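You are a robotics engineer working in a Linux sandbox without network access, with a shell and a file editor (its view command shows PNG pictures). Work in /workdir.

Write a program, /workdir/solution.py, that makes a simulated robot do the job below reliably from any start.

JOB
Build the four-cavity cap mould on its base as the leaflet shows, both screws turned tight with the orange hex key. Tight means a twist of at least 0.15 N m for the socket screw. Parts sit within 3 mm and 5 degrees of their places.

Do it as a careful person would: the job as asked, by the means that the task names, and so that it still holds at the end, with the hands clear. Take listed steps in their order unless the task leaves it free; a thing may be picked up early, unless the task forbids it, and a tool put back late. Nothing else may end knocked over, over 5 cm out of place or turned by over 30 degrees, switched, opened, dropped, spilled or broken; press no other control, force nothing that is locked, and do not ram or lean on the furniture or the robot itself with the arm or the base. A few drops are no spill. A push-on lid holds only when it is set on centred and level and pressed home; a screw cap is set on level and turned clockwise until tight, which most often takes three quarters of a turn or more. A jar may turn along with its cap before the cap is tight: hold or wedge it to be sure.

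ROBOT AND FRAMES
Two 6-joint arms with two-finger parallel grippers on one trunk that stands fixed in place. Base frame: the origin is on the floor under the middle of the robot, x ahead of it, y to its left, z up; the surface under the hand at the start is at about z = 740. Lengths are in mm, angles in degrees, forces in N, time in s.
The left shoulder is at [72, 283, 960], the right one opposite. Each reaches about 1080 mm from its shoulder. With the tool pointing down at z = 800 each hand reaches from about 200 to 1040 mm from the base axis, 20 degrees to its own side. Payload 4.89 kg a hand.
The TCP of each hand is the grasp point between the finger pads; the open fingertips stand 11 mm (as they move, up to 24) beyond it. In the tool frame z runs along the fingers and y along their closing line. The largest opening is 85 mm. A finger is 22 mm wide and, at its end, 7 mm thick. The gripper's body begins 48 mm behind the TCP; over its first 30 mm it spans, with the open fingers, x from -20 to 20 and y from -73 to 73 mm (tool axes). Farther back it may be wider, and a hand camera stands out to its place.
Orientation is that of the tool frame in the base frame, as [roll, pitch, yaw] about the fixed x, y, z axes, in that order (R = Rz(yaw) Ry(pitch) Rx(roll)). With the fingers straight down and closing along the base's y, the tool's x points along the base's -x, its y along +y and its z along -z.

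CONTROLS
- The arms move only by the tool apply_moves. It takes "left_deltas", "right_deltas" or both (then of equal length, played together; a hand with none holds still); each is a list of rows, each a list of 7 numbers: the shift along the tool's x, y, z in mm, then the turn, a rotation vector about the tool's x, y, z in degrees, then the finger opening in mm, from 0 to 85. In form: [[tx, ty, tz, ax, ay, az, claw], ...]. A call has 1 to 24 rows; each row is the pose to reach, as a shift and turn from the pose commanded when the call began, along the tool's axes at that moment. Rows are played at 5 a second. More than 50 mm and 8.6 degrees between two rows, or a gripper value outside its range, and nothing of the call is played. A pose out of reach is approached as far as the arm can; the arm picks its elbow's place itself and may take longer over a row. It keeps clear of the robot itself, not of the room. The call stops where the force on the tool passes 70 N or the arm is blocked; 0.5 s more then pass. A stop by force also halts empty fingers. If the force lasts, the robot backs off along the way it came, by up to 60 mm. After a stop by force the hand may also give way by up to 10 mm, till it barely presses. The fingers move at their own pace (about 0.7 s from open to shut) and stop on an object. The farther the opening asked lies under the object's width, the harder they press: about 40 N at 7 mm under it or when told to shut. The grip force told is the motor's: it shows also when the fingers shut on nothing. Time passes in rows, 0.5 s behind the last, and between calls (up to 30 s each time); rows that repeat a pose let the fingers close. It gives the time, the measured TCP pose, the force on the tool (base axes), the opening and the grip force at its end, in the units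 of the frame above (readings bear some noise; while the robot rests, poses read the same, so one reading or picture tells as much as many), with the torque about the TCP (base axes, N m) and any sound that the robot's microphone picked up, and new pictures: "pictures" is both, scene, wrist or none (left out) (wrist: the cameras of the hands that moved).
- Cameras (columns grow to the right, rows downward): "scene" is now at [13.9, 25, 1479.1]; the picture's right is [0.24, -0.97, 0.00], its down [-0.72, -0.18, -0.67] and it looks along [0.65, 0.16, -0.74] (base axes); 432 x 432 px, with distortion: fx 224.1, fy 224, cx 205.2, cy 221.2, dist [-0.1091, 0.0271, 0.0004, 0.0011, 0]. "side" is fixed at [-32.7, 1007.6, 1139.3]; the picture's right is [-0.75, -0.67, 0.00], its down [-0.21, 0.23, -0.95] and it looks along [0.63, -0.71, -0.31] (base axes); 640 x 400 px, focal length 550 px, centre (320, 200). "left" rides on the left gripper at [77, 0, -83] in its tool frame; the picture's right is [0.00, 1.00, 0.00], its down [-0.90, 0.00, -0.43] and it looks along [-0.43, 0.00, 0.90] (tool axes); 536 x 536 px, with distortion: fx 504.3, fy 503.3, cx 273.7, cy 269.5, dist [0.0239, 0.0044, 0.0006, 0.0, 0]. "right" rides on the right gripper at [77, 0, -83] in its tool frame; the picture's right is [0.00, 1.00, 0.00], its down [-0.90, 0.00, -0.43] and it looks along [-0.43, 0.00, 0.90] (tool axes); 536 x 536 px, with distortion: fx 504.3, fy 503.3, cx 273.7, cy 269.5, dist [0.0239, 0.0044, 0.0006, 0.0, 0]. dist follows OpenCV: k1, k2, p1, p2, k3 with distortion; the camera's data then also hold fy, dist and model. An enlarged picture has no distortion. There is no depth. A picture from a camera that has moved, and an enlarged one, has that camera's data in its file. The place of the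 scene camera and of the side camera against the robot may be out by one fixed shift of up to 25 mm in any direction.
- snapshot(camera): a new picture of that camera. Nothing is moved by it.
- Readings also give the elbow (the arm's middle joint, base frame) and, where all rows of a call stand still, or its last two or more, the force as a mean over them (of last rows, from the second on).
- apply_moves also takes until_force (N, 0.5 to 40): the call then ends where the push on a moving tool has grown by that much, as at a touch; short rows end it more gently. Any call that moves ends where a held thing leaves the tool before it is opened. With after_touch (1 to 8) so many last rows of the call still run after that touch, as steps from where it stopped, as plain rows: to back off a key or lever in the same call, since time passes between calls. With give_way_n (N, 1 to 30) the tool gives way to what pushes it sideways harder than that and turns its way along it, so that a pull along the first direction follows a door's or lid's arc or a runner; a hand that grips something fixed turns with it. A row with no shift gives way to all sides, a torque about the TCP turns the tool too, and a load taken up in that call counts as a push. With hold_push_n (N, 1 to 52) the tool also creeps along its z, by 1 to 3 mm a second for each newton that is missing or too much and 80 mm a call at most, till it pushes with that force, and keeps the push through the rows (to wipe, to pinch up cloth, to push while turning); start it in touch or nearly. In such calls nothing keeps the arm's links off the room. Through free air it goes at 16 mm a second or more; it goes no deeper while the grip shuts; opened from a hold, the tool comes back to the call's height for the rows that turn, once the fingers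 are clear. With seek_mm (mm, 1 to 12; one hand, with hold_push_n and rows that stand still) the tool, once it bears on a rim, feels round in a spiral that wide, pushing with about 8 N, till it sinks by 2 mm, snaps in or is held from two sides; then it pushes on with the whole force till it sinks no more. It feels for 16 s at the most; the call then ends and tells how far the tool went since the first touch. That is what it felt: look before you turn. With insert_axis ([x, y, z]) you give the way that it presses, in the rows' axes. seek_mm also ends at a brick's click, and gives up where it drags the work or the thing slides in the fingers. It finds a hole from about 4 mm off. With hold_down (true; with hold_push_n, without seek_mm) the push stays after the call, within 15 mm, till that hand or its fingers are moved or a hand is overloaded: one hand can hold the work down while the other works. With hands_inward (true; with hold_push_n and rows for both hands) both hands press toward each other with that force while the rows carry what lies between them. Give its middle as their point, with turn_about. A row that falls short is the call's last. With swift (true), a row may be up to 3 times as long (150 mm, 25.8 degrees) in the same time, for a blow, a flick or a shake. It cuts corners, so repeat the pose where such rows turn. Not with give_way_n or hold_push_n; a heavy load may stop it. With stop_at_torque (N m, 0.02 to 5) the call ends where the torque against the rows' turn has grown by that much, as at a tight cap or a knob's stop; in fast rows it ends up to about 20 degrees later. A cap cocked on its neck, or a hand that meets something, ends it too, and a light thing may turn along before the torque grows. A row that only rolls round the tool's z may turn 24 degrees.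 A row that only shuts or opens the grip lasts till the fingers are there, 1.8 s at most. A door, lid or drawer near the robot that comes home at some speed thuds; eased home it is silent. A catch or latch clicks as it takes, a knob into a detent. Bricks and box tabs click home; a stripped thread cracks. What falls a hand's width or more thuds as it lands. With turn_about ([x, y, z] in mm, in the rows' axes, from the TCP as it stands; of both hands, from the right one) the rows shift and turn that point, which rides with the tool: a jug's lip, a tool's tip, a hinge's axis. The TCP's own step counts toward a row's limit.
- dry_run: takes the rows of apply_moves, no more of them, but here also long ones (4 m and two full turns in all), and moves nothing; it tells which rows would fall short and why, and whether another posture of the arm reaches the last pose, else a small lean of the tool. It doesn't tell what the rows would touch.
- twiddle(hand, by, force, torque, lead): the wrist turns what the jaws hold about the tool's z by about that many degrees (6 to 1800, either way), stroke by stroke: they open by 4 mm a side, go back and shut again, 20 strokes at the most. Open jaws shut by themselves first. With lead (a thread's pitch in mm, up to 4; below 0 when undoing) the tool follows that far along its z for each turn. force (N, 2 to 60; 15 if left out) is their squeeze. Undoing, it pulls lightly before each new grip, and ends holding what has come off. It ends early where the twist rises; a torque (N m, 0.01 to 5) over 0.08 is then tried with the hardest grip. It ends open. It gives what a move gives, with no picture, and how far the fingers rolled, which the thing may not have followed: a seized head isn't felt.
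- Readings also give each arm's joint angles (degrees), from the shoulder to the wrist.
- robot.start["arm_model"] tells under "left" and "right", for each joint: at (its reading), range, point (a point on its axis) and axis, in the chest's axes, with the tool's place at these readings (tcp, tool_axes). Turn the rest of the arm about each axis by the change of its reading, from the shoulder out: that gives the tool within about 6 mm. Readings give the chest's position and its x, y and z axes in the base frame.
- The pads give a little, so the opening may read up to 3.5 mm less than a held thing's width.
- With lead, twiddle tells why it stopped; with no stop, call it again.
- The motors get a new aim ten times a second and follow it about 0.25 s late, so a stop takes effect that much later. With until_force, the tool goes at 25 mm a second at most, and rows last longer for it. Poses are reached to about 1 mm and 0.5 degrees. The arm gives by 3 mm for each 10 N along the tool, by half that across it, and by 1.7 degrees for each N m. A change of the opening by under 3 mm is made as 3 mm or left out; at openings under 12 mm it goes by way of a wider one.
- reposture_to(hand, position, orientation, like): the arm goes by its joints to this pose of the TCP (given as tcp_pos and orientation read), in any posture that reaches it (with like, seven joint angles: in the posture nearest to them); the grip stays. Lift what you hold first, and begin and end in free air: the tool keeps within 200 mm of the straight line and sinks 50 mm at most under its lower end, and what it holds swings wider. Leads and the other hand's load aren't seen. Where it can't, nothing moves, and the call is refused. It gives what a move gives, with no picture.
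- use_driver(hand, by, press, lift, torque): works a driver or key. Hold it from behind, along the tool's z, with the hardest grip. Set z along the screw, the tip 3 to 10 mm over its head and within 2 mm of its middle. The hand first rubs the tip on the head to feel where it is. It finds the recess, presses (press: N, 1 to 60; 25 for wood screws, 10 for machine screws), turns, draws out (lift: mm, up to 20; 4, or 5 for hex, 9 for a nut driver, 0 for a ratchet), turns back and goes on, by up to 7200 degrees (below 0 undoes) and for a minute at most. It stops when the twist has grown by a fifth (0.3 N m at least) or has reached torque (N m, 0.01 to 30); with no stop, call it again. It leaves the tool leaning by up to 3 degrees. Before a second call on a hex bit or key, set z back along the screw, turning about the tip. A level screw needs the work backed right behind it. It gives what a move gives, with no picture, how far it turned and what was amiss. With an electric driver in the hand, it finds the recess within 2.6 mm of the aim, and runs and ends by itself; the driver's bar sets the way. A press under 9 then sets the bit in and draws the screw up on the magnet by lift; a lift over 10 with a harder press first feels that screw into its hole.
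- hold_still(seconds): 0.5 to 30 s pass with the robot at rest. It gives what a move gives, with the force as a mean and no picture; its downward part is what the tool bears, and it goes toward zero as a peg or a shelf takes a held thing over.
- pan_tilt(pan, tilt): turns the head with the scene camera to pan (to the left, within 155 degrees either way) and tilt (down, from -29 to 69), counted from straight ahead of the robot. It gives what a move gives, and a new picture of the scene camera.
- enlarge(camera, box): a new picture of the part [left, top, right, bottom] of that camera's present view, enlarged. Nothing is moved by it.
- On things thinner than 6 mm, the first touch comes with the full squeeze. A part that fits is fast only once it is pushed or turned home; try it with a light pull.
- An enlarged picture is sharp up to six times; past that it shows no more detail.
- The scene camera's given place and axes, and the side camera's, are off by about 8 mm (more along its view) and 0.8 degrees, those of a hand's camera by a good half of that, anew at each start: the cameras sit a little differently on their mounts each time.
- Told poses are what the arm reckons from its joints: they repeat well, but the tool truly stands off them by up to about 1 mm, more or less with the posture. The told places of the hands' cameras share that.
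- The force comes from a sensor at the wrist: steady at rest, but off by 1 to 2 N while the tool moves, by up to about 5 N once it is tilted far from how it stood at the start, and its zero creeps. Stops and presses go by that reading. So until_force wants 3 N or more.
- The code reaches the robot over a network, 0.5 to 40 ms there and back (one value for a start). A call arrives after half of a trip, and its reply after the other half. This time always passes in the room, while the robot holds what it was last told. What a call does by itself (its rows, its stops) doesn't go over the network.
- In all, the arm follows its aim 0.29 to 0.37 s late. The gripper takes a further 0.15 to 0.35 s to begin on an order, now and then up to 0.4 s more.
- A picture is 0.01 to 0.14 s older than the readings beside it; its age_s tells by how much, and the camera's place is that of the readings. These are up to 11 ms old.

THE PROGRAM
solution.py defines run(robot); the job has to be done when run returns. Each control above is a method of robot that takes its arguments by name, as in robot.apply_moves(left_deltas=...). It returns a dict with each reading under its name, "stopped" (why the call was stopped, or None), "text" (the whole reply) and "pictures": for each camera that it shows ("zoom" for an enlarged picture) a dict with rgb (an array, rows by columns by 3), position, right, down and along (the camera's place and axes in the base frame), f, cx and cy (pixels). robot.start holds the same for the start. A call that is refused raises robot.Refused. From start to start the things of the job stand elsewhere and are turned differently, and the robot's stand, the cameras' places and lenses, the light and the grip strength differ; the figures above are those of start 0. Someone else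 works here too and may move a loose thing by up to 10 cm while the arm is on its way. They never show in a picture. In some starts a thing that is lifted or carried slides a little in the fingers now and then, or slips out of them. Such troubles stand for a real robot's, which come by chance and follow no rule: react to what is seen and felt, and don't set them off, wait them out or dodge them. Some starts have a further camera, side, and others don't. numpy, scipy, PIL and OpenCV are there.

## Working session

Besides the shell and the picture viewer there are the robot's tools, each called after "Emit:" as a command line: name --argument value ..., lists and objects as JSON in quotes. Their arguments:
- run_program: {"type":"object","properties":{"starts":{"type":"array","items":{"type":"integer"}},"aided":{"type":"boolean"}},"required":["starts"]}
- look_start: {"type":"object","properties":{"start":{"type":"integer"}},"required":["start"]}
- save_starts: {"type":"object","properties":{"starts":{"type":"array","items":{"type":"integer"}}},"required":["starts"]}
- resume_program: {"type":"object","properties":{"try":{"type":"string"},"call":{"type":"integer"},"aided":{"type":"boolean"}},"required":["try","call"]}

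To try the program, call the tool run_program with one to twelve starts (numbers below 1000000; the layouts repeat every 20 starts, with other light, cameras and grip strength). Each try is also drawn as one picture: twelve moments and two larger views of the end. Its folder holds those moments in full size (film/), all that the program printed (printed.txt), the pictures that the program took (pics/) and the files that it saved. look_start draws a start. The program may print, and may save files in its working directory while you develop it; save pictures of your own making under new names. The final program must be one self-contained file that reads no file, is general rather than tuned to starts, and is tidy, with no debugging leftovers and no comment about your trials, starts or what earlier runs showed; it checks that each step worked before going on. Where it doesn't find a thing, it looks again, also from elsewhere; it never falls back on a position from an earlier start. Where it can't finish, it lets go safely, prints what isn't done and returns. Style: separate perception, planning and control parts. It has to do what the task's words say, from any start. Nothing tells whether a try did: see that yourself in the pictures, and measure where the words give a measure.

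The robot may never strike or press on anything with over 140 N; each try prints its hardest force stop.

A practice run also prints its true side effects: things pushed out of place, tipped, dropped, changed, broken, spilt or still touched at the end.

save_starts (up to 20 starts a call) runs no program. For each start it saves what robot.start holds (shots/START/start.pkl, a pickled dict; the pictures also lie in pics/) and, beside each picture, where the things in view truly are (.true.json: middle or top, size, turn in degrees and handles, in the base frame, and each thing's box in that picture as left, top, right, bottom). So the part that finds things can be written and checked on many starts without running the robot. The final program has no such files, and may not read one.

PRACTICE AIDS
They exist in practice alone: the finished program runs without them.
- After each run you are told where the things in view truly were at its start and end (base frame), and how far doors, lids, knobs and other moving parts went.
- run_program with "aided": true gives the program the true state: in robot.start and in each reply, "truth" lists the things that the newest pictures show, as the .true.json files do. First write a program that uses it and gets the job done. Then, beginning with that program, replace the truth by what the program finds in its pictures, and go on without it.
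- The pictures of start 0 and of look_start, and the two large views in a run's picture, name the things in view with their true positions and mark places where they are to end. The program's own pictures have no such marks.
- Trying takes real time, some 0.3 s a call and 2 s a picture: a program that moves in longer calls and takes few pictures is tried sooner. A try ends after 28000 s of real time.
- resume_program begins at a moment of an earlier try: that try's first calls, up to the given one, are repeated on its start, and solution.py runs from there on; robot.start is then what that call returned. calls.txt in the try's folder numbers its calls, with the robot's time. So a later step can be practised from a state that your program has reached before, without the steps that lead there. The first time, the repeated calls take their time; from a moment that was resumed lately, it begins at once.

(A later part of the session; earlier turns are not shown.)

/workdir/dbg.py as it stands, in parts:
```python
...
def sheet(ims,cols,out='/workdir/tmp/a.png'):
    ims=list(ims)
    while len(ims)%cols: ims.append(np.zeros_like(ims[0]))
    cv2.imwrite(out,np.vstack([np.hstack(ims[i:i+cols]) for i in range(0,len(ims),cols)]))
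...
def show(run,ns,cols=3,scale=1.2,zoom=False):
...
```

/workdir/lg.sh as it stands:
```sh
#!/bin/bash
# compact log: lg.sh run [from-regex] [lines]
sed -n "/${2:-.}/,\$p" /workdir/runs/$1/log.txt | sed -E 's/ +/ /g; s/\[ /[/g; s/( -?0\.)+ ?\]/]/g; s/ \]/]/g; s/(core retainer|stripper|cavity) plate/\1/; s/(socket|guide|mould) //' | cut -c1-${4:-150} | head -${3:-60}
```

Emit:
run_program --starts '[72,73,74,75,76,77,78,79,80,81,82,83]'

```text
start 72: the program ran to its end; ended at 1100 s after 628 calls; force stops 9, the hardest at 97 N; side effects: none; picture: runs/035_start72/film.png
truly, at the start (base frame, mm): mould base middle [343.0, 121.0, 752.0], turned 34.0 degrees; core retainer plate middle [268.0, 528.0, 746.0], turned -72.0 degrees; stripper plate middle [398.0, 423.0, 746.0], turned -88.0 degrees; cavity plate middle [539.0, 506.0, 753.0], turned -95.0 degrees; core middle [538.0, 130.0, 764.0], turned 132.0 degrees; stripper ring middle [392.0, -316.0, 746.0], turned -126.0 degrees; core middle [252.0, -140.0, 764.0], turned 122.0 degrees; stripper ring middle [317.0, -379.0, 746.0], turned 124.0 degrees; core middle [279.0, -258.0, 764.0], turned 108.0 degrees; stripper ring middle [596.0, -384.0, 746.0], turned 65.0 degrees; core middle [310.0, -102.0, 764.0], turned 70.0 degrees; stripper ring middle [353.0, -217.0, 746.0], turned 106.0 degrees; guide pillar middle [515.0, -120.0, 783.0], turned -90.0 degrees; guide bush middle [432.0, -255.0, 756.0], turned -36.0 degrees; guide pillar middle [515.0, -160.0, 783.0], turned -90.0 degrees; guide bush middle [551.0, -50.0, 756.0], turned -148.0 degrees
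truly, at the end (base frame, mm): mould base middle [343.0, 121.0, 752.0], turned 34.0 degrees; core retainer plate middle [343.0, 121.0, 771.0], turned -146.0 degrees; stripper plate middle [398.0, 423.0, 746.0], turned -88.0 degrees; cavity plate middle [539.0, 506.0, 753.0], turned -95.0 degrees; core middle [360.0, 133.0, 783.0], turned -179.0 degrees; stripper ring middle [392.0, -316.0, 746.0], turned -126.0 degrees; core middle [326.0, 109.0, 783.0], turned -143.0 degrees; stripper ring middle [317.0, -379.0, 746.0], turned 124.0 degrees; core middle [395.0, 157.0, 783.0], turned 177.0 degrees; stripper ring middle [596.0, -384.0, 746.0], turned 65.0 degrees; core middle [291.0, 86.0, 783.0], turned 164.0 degrees; stripper ring middle [353.0, -217.0, 746.0], turned 106.0 degrees; guide pillar middle [515.0, -120.0, 783.0], turned -90.0 degrees; guide bush middle [432.0, -255.0, 756.0], turned -36.0 degrees; guide pillar middle [515.0, -160.0, 783.0], turned -90.0 degrees; guide bush middle [554.0, -51.0, 756.0], turned -150.0 degrees
DROP 4 core call 138 at [410.8, 12.1, 863.7]
the core slipped out of the fingers; trying again
the core slipped out of the fingers; trying again
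the key has slid in the fingers; trying again
DROP 9 hex key call 445 at [383.8, 144.3, 955.6]
the hex key slipped out of the fingers; trying again
no hand can get at the hex key; trying again
no hand can get at the hex key; trying again
no hand can get at the hex key; trying again
no hand can get at the hex key; trying again
no hand can get at the hex key; trying again
no hand can get at the hex key; trying again
GAVE UP step 9 no hand can get at the hex key
no hand can get at the hex key; trying again
no hand can get at the hex key; trying again
no hand can get at the hex key; trying again
no hand can get at the hex key; trying again
no hand can get at the hex key; trying again
no hand can get at the hex key; trying again
no hand can get at the hex key; trying again
GAVE UP step 10 no hand can get at the hex key
Stopped: no hand can get at the hex key. Not done: put the key back, fit the guide pillar, fit the guide pillar, fit the stripper plate, fit the stripper ring, fit the stripper ring, fit the stripper  | seeks 1 | real 2131 s

start 73: the program ran to its end; ended at 1926 s after 1134 calls; force stops 0; side effects: none; picture: runs/035_start73/film.png
truly, at the start (base frame, mm): mould base middle [587.0, 210.0, 752.0], turned -88.0 degrees; core retainer plate middle [430.0, 444.0, 746.0], turned -106.0 degrees; stripper plate middle [583.0, 545.0, 746.0], turned 76.0 degrees; cavity plate middle [723.0, 456.0, 753.0], turned -84.0 degrees; core middle [590.0, -183.0, 764.0], turned -2.0 degrees; stripper ring middle [516.0, -140.0, 746.0], turned -102.0 degrees; core middle [422.0, -122.0, 764.0], turned -119.0 degrees; stripper ring middle [395.0, -61.0, 746.0], turned 57.0 degrees; core middle [331.0, 42.0, 764.0], turned -170.0 degrees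; stripper ring middle [375.0, -202.0, 746.0], turned 113.0 degrees; core middle [474.0, -7.0, 764.0], turned 96.0 degrees; stripper ring middle [435.0, -312.0, 746.0], turned 17.0 degrees; guide pillar middle [676.0, -24.0, 783.0], turned -94.0 degrees; guide bush middle [385.0, 128.0, 756.0], turned -135.0 degrees; guide pillar middle [673.0, -64.0, 783.0], turned -94.0 degrees; guide bush middle [777.0, -58.0, 756.0], turned -73.0 degrees
truly, at the end (base frame, mm): mould base middle [587.0, 210.0, 752.0], turned -87.0 degrees; core retainer plate middle [588.0, 211.0, 771.0], turned -87.0 degrees; stripper plate middle [588.0, 211.0, 783.0], turned 93.0 degrees; cavity plate middle [588.0, 212.0, 802.0], turned -87.0 degrees; core middle [584.0, 274.0, 783.0], turned 121.0 degrees; stripper ring middle [589.0, 190.0, 791.0], turned -138.0 degrees; core middle [586.0, 232.0, 783.0], turned -162.0 degrees; stripper ring middle [591.0, 148.0, 791.0], turned 18.0 degrees; core middle [588.0, 190.0, 783.0], turned 148.0 degrees; stripper ring middle [586.0, 232.0, 791.0], turned 73.0 degrees; core middle [590.0, 148.0, 783.0], turned 37.0 degrees; stripper ring middle [584.0, 274.0, 791.0], turned -12.0 degrees; guide pillar middle [582.0, 328.0, 784.0], turned 15.0 degrees; guide bush middle [594.0, 95.0, 809.0], turned 73.0 degrees; guide pillar middle [593.0, 94.0, 784.0], turned -99.0 degrees; guide bush middle [582.0, 329.0, 809.0], turned 22.0 degrees
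the socket screw is not where it was; trying again
DROP 6 socket screw call 278 at [400.4, -271.8, 811.9]
the socket screw slipped out of the fingers; trying again
the socket screw is not where it was; trying again
there is no free spot for the hex key; trying again
the key has slid in the fingers; trying again
DROP 15 stripper ring call 771 at [533.5, -105.8, 870.5]
the stripper ring slipped out of the fingers; trying again
DROP 19 guide bush call 932 at [498.5, 91.9, 881.9]
the guide bush slipped out of the fingers; trying again
DROP 22 locating ring call 1074 at [536.0, 167.9, 867.3]
the locating ring slipped out of the fingers; trying again
The mould is built. | seeks 1 | real 3337 s

start 74: the program ran to its end; ended at 2529 s after 1401 calls; force stops 0; side effects: none; picture: runs/035_start74/film.png
truly, at the start (base frame, mm): mould base middle [430.0, 153.0, 752.0], turned -84.0 degrees; core retainer plate middle [271.0, 373.0, 746.0], turned -74.0 degrees; stripper plate middle [466.0, 483.0, 746.0], turned -82.0 degrees; cavity plate middle [570.0, 419.0, 753.0], turned -93.0 degrees; core middle [588.0, 222.0, 764.0], turned -131.0 degrees; stripper ring middle [368.0, -60.0, 746.0], turned 92.0 degrees; core middle [587.0, -57.0, 764.0], turned 43.0 degrees; stripper ring middle [435.0, -296.0, 746.0], turned 8.0 degrees; core middle [235.0, 124.0, 764.0], turned 166.0 degrees; stripper ring middle [256.0, -277.0, 746.0], turned -78.0 degrees; core middle [372.0, -259.0, 764.0], turned 163.0 degrees; stripper ring middle [595.0, 72.0, 746.0], turned -111.0 degrees; guide pillar middle [508.0, -63.0, 783.0], turned -88.0 degrees; guide bush middle [255.0, 49.0, 756.0], turned -158.0 degrees; guide pillar middle [510.0, -103.0,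 783.0], turned -88.0 degrees; guide bush middle [281.0, -218.0, 756.0], turned -3.0 degrees
truly, at the end (base frame, mm): mould base middle [429.0, 153.0, 752.0], turned -84.0 degrees; core retainer plate middle [429.0, 153.0, 771.0], turned -84.0 degrees; stripper plate middle [429.0, 153.0, 783.0], turned -84.0 degrees; cavity plate middle [429.0, 153.0, 802.0], turned -84.0 degrees; core middle [431.0, 132.0, 783.0], turned 145.0 degrees; stripper ring middle [432.0, 132.0, 791.0], turned 68.0 degrees; core middle [427.0, 174.0, 783.0], turned -11.0 degrees; stripper ring middle [427.0, 174.0, 791.0], turned 27.0 degrees; core middle [436.0, 91.0, 783.0], turned 112.0 degrees; stripper ring middle [422.0, 216.0, 791.0], turned -35.0 degrees; core middle [423.0, 216.0, 783.0], turned 139.0 degrees; stripper ring middle [436.0, 90.0, 791.0], turned 167.0 degrees; guide pillar middle [417.0, 270.0, 783.0], turned -144.0 degrees; guide bush middle [441.0, 37.0, 809.0], turned 165.0 degrees; guide pillar middle [442.0, 37.0, 783.0], turned -65.0 degrees; guide bush middle [417.0, 270.0, 809.0], turned 79.0 degrees
DROP 6 socket screw call 192 at [380.8, 123.4, 868.2]
the socket screw slipped out of the fingers; trying again
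DROP 11 guide pillar call 468 at [481.1, 125.7, 930.2]
the guide pillar slipped out of the fingers; trying again
the guide pillar was not found; trying again
the fingers did not get round the guide pillar; trying again
the fingers did not get round the guide pillar; trying again
the right arm has no clear way; trying again
the fingers did not get round the guide pillar; trying again
the fingers did not get round the stripper ring; trying again
the fingers did not get round the stripper ring; trying again
the left arm has no clear way; trying again
DROP 17 stripper ring call 1152 at [258.6, -274.1, 811.4]
the stripper ring slipped out of the fingers; trying again
DROP 21 sprue bush call 1321 at [492.6, -30.4, 906.0]
the sprue bush slipped out of the fingers; trying again
The mould is built. | seeks 0 | real 3819 s

start 75: the program ran to its end; ended at 2611 s after 1460 calls; force stops 0; side effects: none; picture: runs/035_start75/film.png
truly, at the start (base frame, mm): mould base middle [354.0, 194.0, 752.0], turned -16.0 degrees; core retainer plate middle [270.0, 503.0, 746.0], turned -91.0 degrees; stripper plate middle [402.0, 493.0, 746.0], turned -86.0 degrees; cavity plate middle [517.0, 507.0, 753.0], turned -99.0 degrees; core middle [595.0, 70.0, 764.0], turned -37.0 degrees; stripper ring middle [440.0, -354.0, 746.0], turned -86.0 degrees; core middle [572.0, 256.0, 764.0], turned 5.0 degrees; stripper ring middle [289.0, -319.0, 746.0], turned 177.0 degrees; core middle [431.0, -179.0, 764.0], turned -33.0 degrees; stripper ring middle [271.0, -50.0, 746.0], turned -56.0 degrees; core middle [444.0, -59.0, 764.0], turned 87.0 degrees; stripper ring middle [610.0, -224.0, 746.0], turned 151.0 degrees; guide pillar middle [523.0, -67.0, 783.0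], turned -95.0 degrees; guide bush middle [434.0, 58.0, 756.0], turned -45.0 degrees; guide pillar middle [520.0, -107.0, 783.0], turned -95.0 degrees; guide bush middle [335.0, 30.0, 756.0], turned -43.0 degrees
truly, at the end (base frame, mm): mould base middle [353.0, 195.0, 752.0], turned -16.0 degrees; core retainer plate middle [353.0, 195.0, 771.0], turned 164.0 degrees; stripper plate middle [353.0, 194.0, 783.0], turned 164.0 degrees; cavity plate middle [353.0, 194.0, 802.0], turned 164.0 degrees; core middle [373.0, 189.0, 783.0], turned -39.0 degrees; stripper ring middle [414.0, 177.0, 791.0], turned -36.0 degrees; core middle [414.0, 177.0, 783.0], turned -11.0 degrees; stripper ring middle [333.0, 201.0, 791.0], turned -102.0 degrees; core middle [293.0, 212.0, 783.0], turned -5.0 degrees; stripper ring middle [293.0, 212.0, 791.0], turned -15.0 degrees; core middle [333.0, 201.0, 783.0], turned 101.0 degrees; stripper ring middle [373.0, 189.0, 791.0], turned 149.0 degrees; guide pillar middle [241.0, 227.0, 783.0], turned -76.0 degrees; guide bush middle [241.0, 227.0, 809.0], turned -1.0 degrees; guide pillar middle [466.0, 162.0, 783.0], turned 17.0 degrees; guide bush middle [466.0, 162.0, 809.0], turned -19.0 degrees
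the fingers did not get round the socket screw; trying again
the fingers did not get round the socket screw; trying again
DROP 8 hex key call 361 at [502.0, -168.4, 968.5]
the hex key slipped out of the fingers; trying again
the key has slid in the fingers; trying again
the guide pillar stopped 29.0 mm from its level; trying again
DROP 15 stripper ring call 823 at [391.1, -128.3, 850.4]
the stripper ring slipped out of the fingers; trying again
the cavity plate caught at one end; trying again
DROP 20 guide bush call 1012 at [333.8, 31.0, 828.8]
the guide bush slipped out of the fingers; trying again
DROP 21 sprue bush call 1084 at [477.9, -47.9, 907.9]
the sprue bush slipped out of the fingers; trying again
the sprue bush is not where it was; trying again
the sprue bush is not where it was; trying again
the sprue bush is not where it was; trying again
the sprue bush is not where it was; trying again
the sprue bush is not where it was; trying again
the sprue bush is not where it was; trying again
GAVE UP step 21 the sprue bush is not where it was
The mould is built. | seeks 4 | real 4067 s

start 76: the program ran to its end; ended at 1727 s after 974 calls; force stops 0; side effects: none; picture: runs/035_start76/film.png
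truly, at the start (base frame, mm): mould base middle [530.0, 200.0, 752.0], turned -90.0 degrees; core retainer plate middle [371.0, 430.0, 746.0], turned -72.0 degrees; stripper plate middle [571.0, 525.0, 746.0], turned -94.0 degrees; cavity plate middle [684.0, 588.0, 753.0], turned 87.0 degrees; core middle [367.0, -40.0, 764.0], turned -111.0 degrees; stripper ring middle [666.0, 284.0, 746.0], turned 74.0 degrees; core middle [363.0, 245.0, 764.0], turned 161.0 degrees; stripper ring middle [337.0, 99.0, 746.0], turned 19.0 degrees; core middle [392.0, 26.0, 764.0], turned -97.0 degrees; stripper ring middle [396.0, 173.0, 746.0], turned 42.0 degrees; core middle [329.0, -109.0, 764.0], turned 88.0 degrees; stripper ring middle [343.0, -226.0, 746.0], turned -64.0 degrees; guide pillar middle [663.0, -84.0, 783.0], turned -124.0 degrees; guide bush middle [642.0, 51.0, 756.0], turned -94.0 degrees; guide pillar middle [641.0, -118.0, 783.0], turned -124.0 degrees; guide bush middle [642.0, 129.0, 756.0], turned -5.0 degrees
truly, at the end (base frame, mm): mould base middle [529.0, 200.0, 752.0], turned -90.0 degrees; core retainer plate middle [529.0, 201.0, 771.0], turned -90.0 degrees; stripper plate middle [529.0, 200.0, 783.0], turned -89.0 degrees; cavity plate middle [529.0, 201.0, 802.0], turned 91.0 degrees; core middle [529.0, 222.0, 783.0], turned -155.0 degrees; stripper ring middle [529.0, 222.0, 791.0], turned -14.0 degrees; core middle [530.0, 138.0, 783.0], turned 86.0 degrees; stripper ring middle [529.0, 179.0, 791.0], turned 55.0 degrees; core middle [529.0, 179.0, 783.0], turned -156.0 degrees; stripper ring middle [530.0, 137.0, 791.0], turned -33.0 degrees; core middle [529.0, 263.0, 783.0], turned -135.0 degrees; stripper ring middle [529.0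, 263.0, 791.0], turned -93.0 degrees; guide pillar middle [529.0, 317.0, 784.0], turned -168.0 degrees; guide bush middle [529.0, 318.0, 809.0], turned 12.0 degrees; guide pillar middle [530.0, 84.0, 784.0], turned -90.0 degrees; guide bush middle [531.0, 83.0, 809.0], turned -86.0 degrees
DROP 4 core call 137 at [510.9, 159.5, 877.8]
the core slipped out of the fingers; trying again
DROP 9 hex key call 320 at [530.7, 164.5, 956.5]
the hex key slipped out of the fingers; trying again
the stripper plate slipped out of the fingers; trying again
there is no free spot for the stripper plate; trying again
DROP 15 stripper ring call 694 at [529.2, 159.0, 867.6]
the stripper ring slipped out of the fingers; trying again
DROP 19 guide bush call 842 at [586.6, 92.5, 879.9]
the guide bush slipped out of the fingers; trying again
The mould is built. | seeks 0 | real 3181 s

start 77: the program ran to its end; ended at 1654 s after 956 calls; force stops 0; side effects: none; picture: runs/035_start77/film.png
truly, at the start (base frame, mm): mould base middle [550.0, 332.0, 752.0], turned 2.0 degrees; core retainer plate middle [376.0, 570.0, 746.0], turned -83.0 degrees; stripper plate middle [497.0, 568.0, 746.0], turned -91.0 degrees; cavity plate middle [712.0, 599.0, 753.0], turned -166.0 degrees; core middle [349.0, 292.0, 764.0], turned -118.0 degrees; stripper ring middle [352.0, 223.0, 746.0], turned -83.0 degrees; core middle [587.0, 209.0, 764.0], turned -99.0 degrees; stripper ring middle [544.0, -259.0, 746.0], turned 172.0 degrees; core middle [708.0, 174.0, 764.0], turned -53.0 degrees; stripper ring middle [426.0, 187.0, 746.0], turned 100.0 degrees; core middle [659.0, -225.0, 764.0], turned -129.0 degrees; stripper ring middle [350.0, 112.0, 746.0], turned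 62.0 degrees; guide pillar middle [620.0, 35.0, 783.0], turned -93.0 degrees; guide bush middle [354.0, -183.0, 756.0], turned 35.0 degrees; guide pillar middle [618.0, -5.0, 783.0], turned -93.0 degrees; guide bush middle [283.0, 147.0, 756.0], turned 21.0 degrees
truly, at the end (base frame, mm): mould base middle [550.0, 332.0, 752.0], turned 2.0 degrees; core retainer plate middle [550.0, 333.0, 771.0], turned -178.0 degrees; stripper plate middle [550.0, 332.0, 783.0], turned -178.0 degrees; cavity plate middle [550.0, 332.0, 802.0], turned -178.0 degrees; core middle [529.0, 332.0, 783.0], turned -116.0 degrees; stripper ring middle [529.0, 332.0, 791.0], turned -67.0 degrees; core middle [487.0, 330.0, 783.0], turned -82.0 degrees; stripper ring middle [613.0, 334.0, 791.0], turned -136.0 degrees; core middle [571.0, 333.0, 783.0], turned -36.0 degrees; stripper ring middle [487.0, 330.0, 791.0], turned 116.0 degrees; core middle [613.0, 334.0, 783.0], turned -112.0 degrees; stripper ring middle [571.0, 333.0, 791.0], turned 95.0 degrees; guide pillar middle [667.0, 336.0, 783.0], turned -73.0 degrees; guide bush middle [667.0, 337.0, 809.0], turned 82.0 degrees; guide pillar middle [433.0, 329.0, 783.0], turned -25.0 degrees; guide bush middle [434.0, 329.0, 809.0], turned 53.0 degrees
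DROP 7 socket screw call 205 at [694.0, 242.9, 853.0]
the socket screw slipped out of the fingers; trying again
the key has slid in the fingers; trying again
DROP 11 guide pillar call 486 at [604.0, 62.4, 930.0]
the guide pillar slipped out of the fingers; trying again
DROP 17 stripper ring call 675 at [600.0, -156.9, 914.0]
the stripper ring slipped out of the fingers; trying again
DROP 22 locating ring call 853 at [569.8, 332.2, 886.3]
the locating ring slipped out of the fingers; trying again
The mould is built. | seeks 0 | real 2944 s

start 78: the program ran to its end; ended at 2067 s after 1130 calls; force stops 6, the hardest at 79 N; side effects: none; picture: runs/035_start78/film.png
truly, at the start (base frame, mm): mould base middle [361.0, 285.0, 752.0], turned 1.0 degrees; core retainer plate middle [294.0, 544.0, 746.0], turned -94.0 degrees; stripper plate middle [390.0, 506.0, 746.0], turned -90.0 degrees; cavity plate middle [585.0, 602.0, 753.0], turned -16.0 degrees; core middle [261.0, -84.0, 764.0], turned -103.0 degrees; stripper ring middle [668.0, 29.0, 746.0], turned 121.0 degrees; core middle [705.0, -72.0, 764.0], turned -101.0 degrees; stripper ring middle [445.0, 162.0, 746.0], turned 122.0 degrees; core middle [361.0, 96.0, 764.0], turned 125.0 degrees; stripper ring middle [416.0, -18.0, 746.0], turned 91.0 degrees; core middle [211.0, 10.0, 764.0], turned 138.0 degrees; stripper ring middle [425.0, 69.0, 746.0], turned -158.0 degrees; guide pillar middle [518.0, -5.0, 783.0], turned -91.0 degrees; guide bush middle [399.0, -145.0, 756.0], turned -62.0 degrees; guide pillar middle [517.0, -45.0, 783.0], turned -91.0 degrees; guide bush middle [262.0, 89.0, 756.0], turned 54.0 degrees
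truly, at the end (base frame, mm): mould base middle [361.0, 285.0, 752.0], turned 1.0 degrees; core retainer plate middle [361.0, 285.0, 771.0], turned -179.0 degrees; stripper plate middle [361.0, 285.0, 783.0], turned -179.0 degrees; cavity plate middle [361.0, 284.0, 802.0], turned 1.0 degrees; core middle [382.0, 285.0, 783.0], turned -42.0 degrees; stripper ring middle [424.0, 286.0, 791.0], turned -146.0 degrees; core middle [424.0, 286.0, 783.0], turned -67.0 degrees; stripper ring middle [298.0, 283.0, 791.0], turned 144.0 degrees; core middle [298.0, 283.0, 783.0], turned 156.0 degrees; stripper ring middle [382.0, 285.0, 791.0], turned 130.0 degrees; core middle [340.0, 284.0, 783.0], turned -176.0 degrees; stripper ring middle [340.0, 284.0, 791.0], turned -128.0 degrees; guide pillar middle [244.0, 282.0, 784.0], turned -58.0 degrees; guide bush middle [479.0, 286.0, 809.0], turned -15.0 degrees; guide pillar middle [478.0, 287.0, 784.0], turned 2.0 degrees; guide bush middle [244.0, 282.0, 809.0], turned 99.0 degrees
the core is not where it was; trying again
the right arm has no clear way; trying again
the right arm has no clear way; trying again
DROP 7 socket screw call 283 at [295.7, -133.9, 846.7]
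the socket screw slipped out of the fingers; trying again
the right arm has no clear way; trying again
DROP 9 hex key call 446 at [411.3, 293.6, 955.7]
the hex key slipped out of the fingers; trying again
the fingers did not get round the hex key; trying again
the hex key was not seen in the holder; trying again
the right arm has no clear way; trying again
the hand cannot bring the guide pillar to its place; trying again
DROP 21 sprue bush call 1013 at [504.9, 38.7, 906.1]
the sprue bush slipped out of the fingers; trying again
there is no free spot for the sprue bush; trying again
there is no free spot for the sprue bush; trying again
the hand cannot bring the sprue bush to its place; trying again
there is no free spot for the sprue bush; trying again
the hand cannot bring the sprue bush to its place; trying again
there is no free spot for the sprue bush; trying again
GAVE UP step 21 the hand cannot bring the sprue bush to its place
DROP 22 locating ring call 1071 at [334.9, 53.9, 848.6]
the locating ring slipped out of the fingers; trying again
The mould is built. | seeks 1 | real 3432 s

start 79: the program ran to its end; ended at 2190 s after 1210 calls; force stops 0; side effects: none; picture: runs/035_start79/film.png
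truly, at the start (base frame, mm): mould base middle [566.0, 296.0, 752.0], turned -176.0 degrees; core retainer plate middle [453.0, 571.0, 746.0], turned 90.0 degrees; stripper plate middle [552.0, 548.0, 746.0], turned -83.0 degrees; cavity plate middle [755.0, 538.0, 753.0], turned 42.0 degrees; core middle [574.0, 77.0, 764.0], turned 163.0 degrees; stripper ring middle [600.0, -133.0, 746.0], turned -179.0 degrees; core middle [686.0, 164.0, 764.0], turned -126.0 degrees; stripper ring middle [446.0, 129.0, 746.0], turned -55.0 degrees; core middle [524.0, -31.0, 764.0], turned -32.0 degrees; stripper ring middle [392.0, -244.0, 746.0], turned -159.0 degrees; core middle [467.0, 64.0, 764.0], turned -141.0 degrees; stripper ring middle [383.0, 122.0, 746.0], turned -175.0 degrees; guide pillar middle [673.0, -3.0, 783.0], turned -90.0 degrees; guide bush middle [413.0, 68.0, 756.0], turned -99.0 degrees; guide pillar middle [673.0, -43.0, 783.0], turned -90.0 degrees; guide bush middle [392.0, 188.0, 756.0], turned -128.0 degrees
truly, at the end (base frame, mm): mould base middle [566.0, 296.0, 752.0], turned -176.0 degrees; core retainer plate middle [567.0, 296.0, 771.0], turned 4.0 degrees; stripper plate middle [567.0, 296.0, 783.0], turned -176.0 degrees; cavity plate middle [567.0, 296.0, 802.0], turned 4.0 degrees; core middle [588.0, 298.0, 783.0], turned 165.0 degrees; stripper ring middle [588.0, 298.0, 791.0], turned -160.0 degrees; core middle [504.0, 292.0, 783.0], turned -107.0 degrees; stripper ring middle [504.0, 292.0, 791.0], turned -68.0 degrees; core middle [630.0, 300.0, 783.0], turned 2.0 degrees; stripper ring middle [630.0, 300.0, 791.0], turned -97.0 degrees; core middle [546.0, 295.0, 783.0], turned -107.0 degrees; stripper ring middle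 [546.0, 295.0, 791.0], turned -101.0 degrees; guide pillar middle [683.0, 304.0, 784.0], turned -56.0 degrees; guide bush middle [684.0, 304.0, 809.0], turned -75.0 degrees; guide pillar middle [450.0, 288.0, 783.0], turned 4.0 degrees; guide bush middle [450.0, 287.0, 809.0], turned -145.0 degrees
DROP 2 core call 97 at [580.6, 190.6, 863.2]
the core slipped out of the fingers; trying again
the core retainer plate slipped out of the fingers; trying again
DROP 6 socket screw call 348 at [693.9, 57.8, 867.2]
the socket screw slipped out of the fingers; trying again
the key has slid in the fingers; trying again
DROP 9 hex key call 576 at [616.5, 314.8, 955.2]
the hex key slipped out of the fingers; trying again
the hex key was not seen in the holder; trying again
the stripper ring slipped out of the fingers; trying again
the cavity plate caught at one end; trying again
DROP 19 guide bush call 1036 at [471.8, 289.2, 898.9]
the guide bush slipped out of the fingers; trying again
the guide bush slipped out of the fingers; trying again
The mould is built. | seeks 0 | real 3687 s

start 80: the program ran to its end; ended at 2574 s after 1430 calls; force stops 0; side effects: none; picture: runs/035_start80/film.png
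truly, at the start (base frame, mm): mould base middle [563.0, 207.0, 752.0], turned -105.0 degrees; core retainer plate middle [362.0, 450.0, 746.0], turned -89.0 degrees; stripper plate middle [524.0, 554.0, 746.0], turned -99.0 degrees; cavity plate middle [722.0, 572.0, 753.0], turned 76.0 degrees; core middle [688.0, 46.0, 764.0], turned 9.0 degrees; stripper ring middle [373.0, -118.0, 746.0], turned 98.0 degrees; core middle [347.0, 146.0, 764.0], turned -172.0 degrees; stripper ring middle [706.0, -229.0, 746.0], turned -107.0 degrees; core middle [431.0, -9.0, 764.0], turned 103.0 degrees; stripper ring middle [504.0, -53.0, 746.0], turned -118.0 degrees; core middle [419.0, -257.0, 764.0], turned 45.0 degrees; stripper ring middle [504.0, -205.0, 746.0], turned -47.0 degrees; guide pillar middle [615.0, -20.0, 783.0], turned -90.0 degrees; guide bush middle [410.0, 243.0, 756.0], turned 140.0 degrees; guide pillar middle [615.0, -60.0, 783.0], turned -90.0 degrees; guide bush middle [695.0, -29.0, 756.0], turned 23.0 degrees
truly, at the end (base frame, mm): mould base middle [563.0, 207.0, 752.0], turned -105.0 degrees; core retainer plate middle [564.0, 207.0, 771.0], turned -105.0 degrees; stripper plate middle [564.0, 207.0, 783.0], turned -105.0 degrees; cavity plate middle [564.0, 208.0, 802.0], turned 75.0 degrees; core middle [558.0, 187.0, 783.0], turned 99.0 degrees; stripper ring middle [558.0, 187.0, 791.0], turned -145.0 degrees; core middle [547.0, 146.0, 783.0], turned 12.0 degrees; stripper ring middle [580.0, 268.0, 791.0], turned -61.0 degrees; core middle [569.0, 227.0, 783.0], turned -157.0 degrees; stripper ring middle [547.0, 147.0, 791.0], turned -13.0 degrees; core middle [580.0, 268.0, 783.0], turned 160.0 degrees; stripper ring middle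 [569.0, 228.0, 791.0], turned 67.0 degrees; guide pillar middle [594.0, 320.0, 784.0], turned 15.0 degrees; guide bush middle [534.0, 95.0, 809.0], turned 37.0 degrees; guide pillar middle [533.0, 94.0, 783.0], turned -123.0 degrees; guide bush middle [594.0, 321.0, 809.0], turned 126.0 degrees
DROP 1 core call 77 at [520.9, 125.5, 863.3]
the core slipped out of the fingers; trying again
the fingers did not get round the core; trying again
the fingers did not get round the core; trying again
the core slipped out of the fingers; trying again
DROP 8 hex key call 540 at [608.4, -175.7, 939.2]
the hex key slipped out of the fingers; trying again
DROP 11 guide pillar call 769 at [615.3, -59.7, 869.6]
the guide pillar slipped out of the fingers; trying again
DROP 21 sprue bush call 1066 at [556.5, 189.4, 904.5]
the sprue bush slipped out of the fingers; trying again
the sprue bush is not where it was; trying again
the sprue bush is not where it was; trying again
the sprue bush is not where it was; trying again
the sprue bush is not where it was; trying again
the sprue bush is not where it was; trying again
the sprue bush is not where it was; trying again
GAVE UP step 21 the sprue bush is not where it was
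The mould is built. | seeks 0 | real 4246 s

start 81: the program ran to its end; ended at 3393 s after 1764 calls; force stops 0; side effects: none; picture: runs/035_start81/film.png
truly, at the start (base frame, mm): mould base middle [453.0, 212.0, 752.0], turned -90.0 degrees; core retainer plate middle [269.0, 523.0, 746.0], turned 97.0 degrees; stripper plate middle [394.0, 550.0, 746.0], turned -88.0 degrees; cavity plate middle [629.0, 508.0, 753.0], turned -165.0 degrees; core middle [293.0, 287.0, 764.0], turned 48.0 degrees; stripper ring middle [566.0, 224.0, 746.0], turned -103.0 degrees; core middle [306.0, -164.0, 764.0], turned -10.0 degrees; stripper ring middle [267.0, 177.0, 746.0], turned 39.0 degrees; core middle [374.0, 29.0, 764.0], turned 84.0 degrees; stripper ring middle [337.0, 98.0, 746.0], turned -6.0 degrees; core middle [588.0, -155.0, 764.0], turned 157.0 degrees; stripper ring middle [428.0, -66.0, 746.0], turned -27.0 degrees; guide pillar middle [516.0, -31.0, 783.0], turned -93.0 degrees; guide bush middle [272.0, -116.0, 756.0], turned 71.0 degrees; guide pillar middle [514.0, -71.0, 783.0], turned -93.0 degrees; guide bush middle [227.0, -194.0, 756.0], turned 86.0 degrees
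truly, at the end (base frame, mm): mould base middle [454.0, 212.0, 752.0], turned -90.0 degrees; core retainer plate middle [454.0, 212.0, 771.0], turned 90.0 degrees; stripper plate middle [526.0, 228.0, 761.0], turned 90.0 degrees; cavity plate middle [629.0, 508.0, 753.0], turned -165.0 degrees; core middle [453.0, 149.0, 783.0], turned 34.0 degrees; stripper ring middle [624.0, 231.0, 746.0], turned -177.0 degrees; core middle [454.0, 275.0, 783.0], turned -40.0 degrees; stripper ring middle [267.0, 177.0, 746.0], turned 39.0 degrees; core middle [454.0, 191.0, 783.0], turned 5.0 degrees; stripper ring middle [337.0, 98.0, 746.0], turned -6.0 degrees; core middle [454.0, 233.0, 783.0], turned -114.0 degrees; stripper ring middle [428.0, -66.0, 746.0], turned -27.0 degrees; guide pillar middle [454.0, 329.0, 783.0], turned 33.0 degrees; guide bush middle [272.0, -116.0, 756.0], turned 71.0 degrees; guide pillar middle [454.0, 95.0, 784.0], turned 78.0 degrees; guide bush middle [227.0, -194.0, 756.0], turned 86.0 degrees
7, 222.2, 930.6]
the guide pillar slipped out of the fingers; trying again
the guide pillar slipped out of the fingers; trying again
the guide pillar stopped -5.7 mm from its level; trying again
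the guide pillar has turned in the fingers; trying again
the guide pillar stopped -4.0 mm from its level; trying again
the guide pillar stopped 24.7 mm from its level; trying again
the guide pillar stopped 26.3 mm from its level; trying again
the guide pillar stopped 27.0 mm from its level; trying again
the guide pillar stopped -3.9 mm from its level; trying again
GAVE UP step 12 the guide pillar stopped -6.8 mm from its level
the stripper plate stopped 29.6 mm from its level; trying again
the stripper plate stopped 29.4 mm from its level; trying again
the stripper plate stopped 29.6 mm from its level; trying again
the stripper plate stopped 29.7 mm from its level; trying again
the stripper plate slipped out of the fingers; trying again
no hand can get at the stripper plate; trying again
no hand can get at the stripper plate; trying again
GAVE UP step 13 no hand can get at the stripper plate
Stopped: no hand can get at the stripper plate. Not done: fit the stripper plate, fit the stripper ring, fit the stripper ring, fit the stripper ring, fit the stripper ring, fit the cavity plate, fit  | seeks 29 | real 5354 s

start 82: the program ran to its end; ended at 1713 s after 1027 calls; force stops 0; side effects: none; picture: runs/035_start82/film.png
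truly, at the start (base frame, mm): mould base middle [381.0, 86.0, 752.0], turned -31.0 degrees; core retainer plate middle [285.0, 435.0, 746.0], turned -94.0 degrees; stripper plate middle [446.0, 429.0, 746.0], turned 89.0 degrees; cavity plate middle [576.0, 420.0, 753.0], turned -85.0 degrees; core middle [374.0, -102.0, 764.0], turned -10.0 degrees; stripper ring middle [196.0, -125.0, 746.0], turned -6.0 degrees; core middle [446.0, -158.0, 764.0], turned -162.0 degrees; stripper ring middle [315.0, -104.0, 746.0], turned 85.0 degrees; core middle [468.0, -347.0, 764.0], turned 74.0 degrees; stripper ring middle [254.0, -254.0, 746.0], turned 24.0 degrees; core middle [382.0, -256.0, 764.0], turned -125.0 degrees; stripper ring middle [589.0, -25.0, 746.0], turned -165.0 degrees; guide pillar middle [526.0, -96.0, 783.0], turned -94.0 degrees; guide bush middle [274.0, -192.0, 756.0], turned 20.0 degrees; guide pillar middle [523.0, -136.0, 783.0], turned -94.0 degrees; guide bush middle [654.0, -160.0, 756.0], turned -85.0 degrees
truly, at the end (base frame, mm): mould base middle [381.0, 86.0, 752.0], turned -31.0 degrees; core retainer plate middle [381.0, 86.0, 771.0], turned 149.0 degrees; stripper plate middle [381.0, 86.0, 783.0], turned -31.0 degrees; cavity plate middle [576.0, 420.0, 753.0], turned -85.0 degrees; core middle [435.0, 54.0, 783.0], turned 1.0 degrees; stripper ring middle [196.0, -125.0, 746.0], turned -6.0 degrees; core middle [399.0, 76.0, 783.0], turned -163.0 degrees; stripper ring middle [327.0, 118.0, 791.0], turned 102.0 degrees; core middle [326.0, 118.0, 783.0], turned -1.0 degrees; stripper ring middle [362.0, 97.0, 791.0], turned 131.0 degrees; core middle [363.0, 97.0, 783.0], turned -95.0 degrees; stripper ring middle [399.0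, 75.0, 791.0], turned -166.0 degrees; guide pillar middle [280.0, 146.0, 783.0], turned -89.0 degrees; guide bush middle [274.0, -192.0, 756.0], turned 20.0 degrees; guide pillar middle [481.0, 27.0, 784.0], turned -31.0 degrees; guide bush middle [654.0, -160.0, 756.0], turned -85.0 degrees
the core slipped out of the fingers; trying again
DROP 6 socket screw call 238 at [466.6, -2.9, 852.4]
the socket screw slipped out of the fingers; trying again
the left arm has no clear way; trying again
the key has slid in the fingers; trying again
the key has slid in the fingers; trying again
the left arm has no clear way; trying again
the right arm has no clear way; trying again
the left arm has no clear way; trying again
the right arm has no clear way; trying again
the left arm has no clear way; trying again
the right arm has no clear way; trying again
the right arm has no clear way; trying again
the left arm has no clear way; trying again
the right arm has no clear way; trying again
GAVE UP step 17 the right arm has no clear way
the right arm has no clear way; trying again
the right arm has no clear way; trying again
the right arm has no clear way; trying again
the right arm has no clear way; trying again
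the right arm has no clear way; trying again
the right arm has no clear way; trying again
the right arm has no clear way; trying again
GAVE UP step 18 the right arm has no clear way
Stopped: the right arm has no clear way. Not done: fit the cavity plate, fit the guide bush, fit the guide bush, fit the sprue bush, fit the locating ring | seeks 1 | real 3047 s

start 83: the program ran to its end; ended at 1560 s after 849 calls; force stops 13, the hardest at 76 N; side effects: cm key is still touched; picture: runs/035_start83/film.png
truly, at the start (base frame, mm): mould base middle [514.0, 312.0, 752.0], turned -91.0 degrees; core retainer plate middle [302.0, 552.0, 746.0], turned 79.0 degrees; stripper plate middle [446.0, 649.0, 746.0], turned -89.0 degrees; cavity plate middle [545.0, 640.0, 753.0], turned -100.0 degrees; core middle [450.0, 42.0, 764.0], turned -141.0 degrees; stripper ring middle [646.0, 309.0, 746.0], turned -178.0 degrees; core middle [636.0, 200.0, 764.0], turned -73.0 degrees; stripper ring middle [418.0, 266.0, 746.0], turned -64.0 degrees; core middle [367.0, 74.0, 764.0], turned -107.0 degrees; stripper ring middle [395.0, 337.0, 746.0], turned 118.0 degrees; core middle [674.0, 133.0, 764.0], turned -92.0 degrees; stripper ring middle [453.0, -220.0, 746.0], turned -68.0 degrees; guide pillar middle [565.0, 114.0, 783.0], turned -86.0 degrees; guide bush middle [388.0, 134.0, 756.0], turned -73.0 degrees; guide pillar middle [568.0, 74.0, 783.0], turned -86.0 degrees; guide bush middle [315.0, 332.0, 756.0], turned -37.0 degrees
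truly, at the end (base frame, mm): mould base middle [514.0, 312.0, 752.0], turned -91.0 degrees; core retainer plate middle [513.0, 312.0, 771.0], turned 89.0 degrees; stripper plate middle [446.0, 649.0, 746.0], turned -89.0 degrees; cavity plate middle [545.0, 640.0, 753.0], turned -100.0 degrees; core middle [514.0, 333.0, 783.0], turned -19.0 degrees; stripper ring middle [646.0, 309.0, 746.0], turned -178.0 degrees; core middle [512.0, 249.0, 783.0], turned -148.0 degrees; stripper ring middle [418.0, 266.0, 746.0], turned -64.0 degrees; core middle [515.0, 375.0, 783.0], turned 10.0 degrees; stripper ring middle [395.0, 337.0, 746.0], turned 118.0 degrees; core middle [514.0, 291.0, 783.0], turned 11.0 degrees; stripper ring middle [453.0, -220.0, 746.0], turned -68.0 degrees; guide pillar middle [565.0, 114.0, 783.0], turned -86.0 degrees; guide bush middle [388.0, 134.0, 756.0], turned -73.0 degrees; guide pillar middle [568.0, 74.0, 783.0], turned -86.0 degrees; guide bush middle [315.0, 332.0, 756.0], turned -37.0 degrees
DROP 7 socket screw call 213 at [417.1, 169.3, 868.7]
the socket screw slipped out of the fingers; trying again
the socket screw was not found; trying again
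the socket screw was not found; trying again
the left arm has no clear way; trying again
the right arm has no clear way; trying again
the socket screw is not where it was; trying again
the right arm has no clear way; trying again
GAVE UP step 7 the socket screw was not found
DROP 8 hex key call 715 at [570.9, -30.6, 969.1]
the hex key slipped out of the fingers; trying again
CRASH Traceback (most recent call last):
IndexError: list index out of range | seeks 2 | real 2876 s
```

```bash
cd /workdir; cp -r src tmp/src_v5; ./lg.sh 035_start77 '^#8' 42 130; echo; ./lg.sh 035_start73 '^#6' 12; ./lg.sh 035_start73 '^#8' 14
```

```text
#8 tighten a screw call 280 t 454.1 left
 280 grasp left False 0 3 1.51
 283 refit holder 0.77/385 [-0.7 -0.7 0.1 -0.02 0. -0.16]
 283 own 0.89/180 [-0.54 -0.5 0.08 -0.01 0. -0.05]
 283 trim hex key 0.92/79 [-0.59 -0.87 0.07 -0.27 0.13 -0.29]
 285 refit holder 0.78/354 [-0.06 -0.03 0.01 0.01 0. 0.06]
 285 own 0.89/140 [-0.13 0.08 0.02 0. 0. 0.01]
 285 trim hex key 0.95/69 [-0.36 -0.29 0.01 -0.01 0.94 0.57]
 292 refit base 0.80/453 [-0.23 -0.26 0.03 0.01 0. 0.08]
 292 own 0.91/87 [-0.49 -0.16 0.07 -0.01 0. -0.07]
 292 trim core retainer 0.86/130 [0.5 -0.27 -0.07 0.03 0. 0.19]
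 294 tip 0.96/45 [-2.6 -0.36] 0.96/45 [-2.6 -0.36]
 296 gauge 0.74
 298 hold 0.89/115 [0. 0. 0. 0.09 -1.47 -0.16]
 298 key [-10.18 -0.35 -118.19 -0.1 6.53 0.15]
 300 key touch 4.87
 302 stroke 4.39 False [1.6 0.2 8.2] [-0.08 -0.24 0.05]
 306 tip 0.96/45 [0.46 0.78] 0.96/45 [0.46 0.79]
 308 key touch -1.08
 310 stroke 3.14 False [2.4 0.6 7.] [0.15 -0.39 0.04]
 314 tip 0.96/45 [1.69 0.23] 0.96/45 [1.69 0.24]
 316 gauge -0.55
 318 hold 0.91/119 [0. 0. 0. -0.44 1.31 0.42]
 318 key [-12.5 0.65 -117.61 0.37 7.84 -0.25]
 320 key touch -1.87
 322 stroke 2.26 False [2.7 0.9 7.2] [0.04 -0.26 0.03]
 326 tip 0.96/45 [1.17 0.28] 0.96/45 [1.17 0.28]
 328 gauge -0.41
 330 hold 0.91/118 [0. 0. 0. -0.16 0.66 0.02]
 330 key [-13.8 0.92 -117.17 0.53 8.5 -0.26]
 332 key touch -2.86
 334 stroke 1.16 False [2.7 0.8 5.] [0.07 -0.35 0.04]
 338 tip 0.96/45 [0.87 -0.08] 0.96/45 [0.87 -0.08]
 340 key touch -4.19
 342 stroke -0.09 False [2.6 1.6 8.6] [0.06 -0.23 0.24]
 346 tip 0.66/45 [0.95 0.1] 0.97/45 [4.78 0.01]
 348 gauge 2.41
 350 hold 0.88/122 [0. 0. 0. 0. 1.88 -0.16]
 350 key [-18.76 0.91 -119.71 0.52 10.38 -0.11]
 352 key touch -5.07
 ! 353 stopped in row 3 (left hand): the torque grew by the amount asked; the commanded pose is now the measured one
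 353 stroke 0.23 True [-0.1 -0.1 1.1] [0.02 -0.07 0.03]

#6 fit the screw call 202 t 368.4 left
 202 grasp left False 0 7 1.82
 206 refit screw 0.43/93 [3.6 -1.49]
the screw is not where it was; trying again
 ! 217 left hand would fall short: row 6, 7, 8, 9, 10, 11, 12, 13 (row 6: the arm would meet the other arm; short by 6.0 mm and 5.0 degrees; another p
 232 examine screw 0.56 [403.6 -275.69 748.63] [392.26 -251.51 745.88] 79.30
 244 closer 0.60 [392.23 -251.47 746.14] 79.47
 256 examine screw 0.54 [403.6 -275.69 748.63] [407.1 -282.34 745.91] 80.44
 268 closer 0.63 [406.95 -282.21 746.21] 79.28
#6 fit the screw call 268 t 466.5 left
 268 grasp left False 6 12 8.34
 272 refit screw 0.72/97 [-0.1 -0.07 0.06 0.1 0. 0.16]
#8 tighten a screw call 472 t 786.4 left
 472 grasp left False 0 3 2.12
 475 refit holder 0.76/388 [-0.06 -0.31 0.01 -0.02 0. -0.11]
 475 own 0.85/183 [0.05 -0.2 -0.01 0. 0. -0.02]
 475 trim hex key 0.91/79 [-1.65 -0.39 0.21 -0.12 0.76 -0.01]
 477 refit holder 0.73/344 [-0.32 -0.5 0.04 0. 0. 0.01]
 477 own 0.82/147 [-0.34 -0.38 0.04 0. 0. 0.02]
 477 trim hex key 0.91/69 [-0.18 -0.3 0.01 -0.1 0.3 -0.07]
 483 refit base 0.74/1098 [-0.03 0.09 0.01 0. 0. -0.02]
 483 own 0.91/190 [0.37 0.17 -0.05 -0.01 0. -0.08]
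 483 trim core retainer 0.76/388 [-0.33 0.09 0.05 0.01 0. 0.1]
 485 tip 0.85/45 [-1.68 -0.24] 0.85/45 [-1.68 -0.24]
 487 gauge 0.36
 489 hold 0.85/120 [0. 0. 0. 0.05 -0.96 0.82]
```

```bash
cd /workdir && grep -h -B5 "did not get round" runs/035_start7[458]/log.txt runs/035_start80/log.txt | sed -E 's/ +/ /g' | cut -c1-120 | grep -v "^--"
```

```text
 647 closer 0.60 0.63 [597.3 277.67 745.89] 90.55
#12 fit the guide pillar call 647 t 1211.0 left
 647 grasp left False 92 120 99.86
 650 refit guide pillar 0.59/92 [-0.11 -0.04 0. 0. 0. -0.26]
 652 refit guide pillar 0.60/93 [0.09 0.07 0. 0. 0. 0.01]
the fingers did not get round the guide pillar; trying again
 704 closer 0.60 0.64 [597.08 277.7 746.13] 90.55
#12 fit the guide pillar call 704 t 1337.2 left
 704 grasp right False 102 120 111.62
 712 refit guide pillar 0.79/51 [-0.99 -1.06 0.32 -0.09 0. -0.27]
 714 refit guide pillar 0.68/94 [ 0.23 -0.26 -0.07 0.01 0. 0.03]
the fingers did not get round the guide pillar; trying again
 770 closer 0.64 0.62 [597.2 277.53 746.11] 89.02
#12 fit the guide pillar call 770 t 1465.5 left
 770 grasp left False 31 120 54.42
 773 refit guide pillar 0.67/74 [-0.03 0.09 -0.01 -0.4 0. 1.22]
 775 refit guide pillar 0.73/74 [-0.18 0.2 -0.06 0.02 0. -0.06]
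the fingers did not get round the guide pillar; trying again
 979 trim stripper ring 0.85/105 [0.3 0.04 0. 0. 0. 0. ]
#16 fit the stripper ring call 979 t 1832.6 left
 979 grasp left False 0 7 2.40
 982 refit stripper ring 0.86/166 [-0.56 1.31 0. 0. 0. 0. ]
 984 refit stripper ring 0.87/166 [ 0.3 -0.37 0. 0. 0. 0. ]
the fingers did not get round the stripper ring; trying again
 1024 closer 0.90 0.68 [ 433.81 -295.72 746.73] 0.13
#16 fit the stripper ring call 1024 t 1898.6 left
 1024 grasp right False 0 7 3.53
 1031 refit stripper ring 0.87/166 [ 0.41 -0.8 0. 0. 0. 0. ]
 1033 refit stripper ring 0.87/166 [-0.32 -0.11 0. 0. 0. 0. ]
the fingers did not get round the stripper ring; trying again
 204 trim socket screw 0.60/77 [-0.65 -0.27 0.01 0. 0. 0. ]
#7 fit the socket screw call 204 t 361.1 left
 204 grasp left False 0 7 6.61
 208 refit socket screw 0.84/97 [ 0.44 -0.18 0. 0. 0. 0. ]
 210 refit socket screw 0.85/97 [-0.43 0.38 0. 0. 0. 0. ]
the fingers did not get round the socket screw; trying again
 255 closer 0.85 [ 574.04 -268.05 752.17] 0.08
#7 fit the socket screw call 255 t 451.6 right
 255 grasp right False 2 7 8.84
 259 refit socket screw 0.85/97 [-0.64 0.18 0. 0. 0. 0. ]
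 261 refit socket screw 0.86/99 [ 0.13 -0.37 0. 0. 0. 0. ]
the fingers did not get round the socket screw; trying again
 471 examine hex key 0.75 [554.47 324.97 748.04] [587.83 374.48 749.08] 89.56
#9 tighten a screw call 471 t 875.2 left
 471 grasp left False 10 12 18.68
 474 refit hex key 0.88/161 [ 0.03 0.22 0.03 0.12 0. -0.1 ]
 476 refit hex key 0.85/161 [-0.09 0.02 -0.11 -0.04 0. 0.03]
the fingers did not get round the hex key; trying again
 114 closer 0.42 [423.76 238.17 753.54] 93.93
#1 fit the core call 114 t 246.0 left
 114 grasp right False 6 12 15.72
 120 refit core 0.56/136 [-0.1 0.8 0.06 0.16 0. 0.26]
 122 refit core 0.64/144 [ 0.47 0.21 -0.3 0.03 0. 0.04]
the fingers did not get round the core; trying again
 162 closer 0.39 [423.32 237.13 752.74] 94.17
#1 fit the core call 162 t 338.4 right
 162 grasp right False 6 12 37.34
 166 refit core 0.57/137 [-0.01 -0.14 0.01 -0.07 0. -0.12]
 168 refit core 0.63/144 [ 0.23 0.38 -0.14 -0.03 0. -0.05]
the fingers did not get round the core; trying again
```

```bash
cd /workdir && sed -n 984,987p runs/035_start74/calls.txt | cut -c1-600; sed -n 1034p runs/035_start74/calls.txt | cut -c1-600;  sed -n 211p runs/035_start75/calls.txt | cut -c1-600; ls runs/035_start74; cat holds.py
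```

```text
984 1843.7 s snapshot
985 1845.2 s apply_moves
986 1846.1 s apply_moves
987 1847.6 s apply_moves
1034 1923.6 s apply_moves
211 377.8 s apply_moves
calls.txt
film
film.png
log.pkl
log.txt
pics
printed.txt
solution.py
states.pkl
import sys,re,numpy as np
for run in sys.argv[1:]:
    step=''
    for l in open(f'/workdir/runs/{run}/log.txt'):
        if l.startswith('#'): step=l.split(' call')[0]
        if ' hold ' in l or ' tip ' in l:
            m=re.findall(r'([\d.]+)/(\d+) \[([^\]]*)\]',l)
            if len(m)==2:
                a,b=m; c=b if float(b[0])>float(a[0])+.08 else a
                v=np.array(c[2].split(),float)
                if np.abs(v[:3]).max()>1.5 or np.abs(v[3:]).max()>2 or float(c[0])<.5: print(run,step,l.split()[0],l.split()[1],c[0],c[1],v)
```

```bash
cd /workdir && python3 -c "
from dbg import *
sheet(show('035_start74',[984,1033,652],0,.9)+show('035_start75',[210,261],0,.9)+show('035_start73',[206],0,.9)+show('035_start80',[122],0,.9)+show('035_start78',[476],0,.9),4)"
```

```text
(no output)
```

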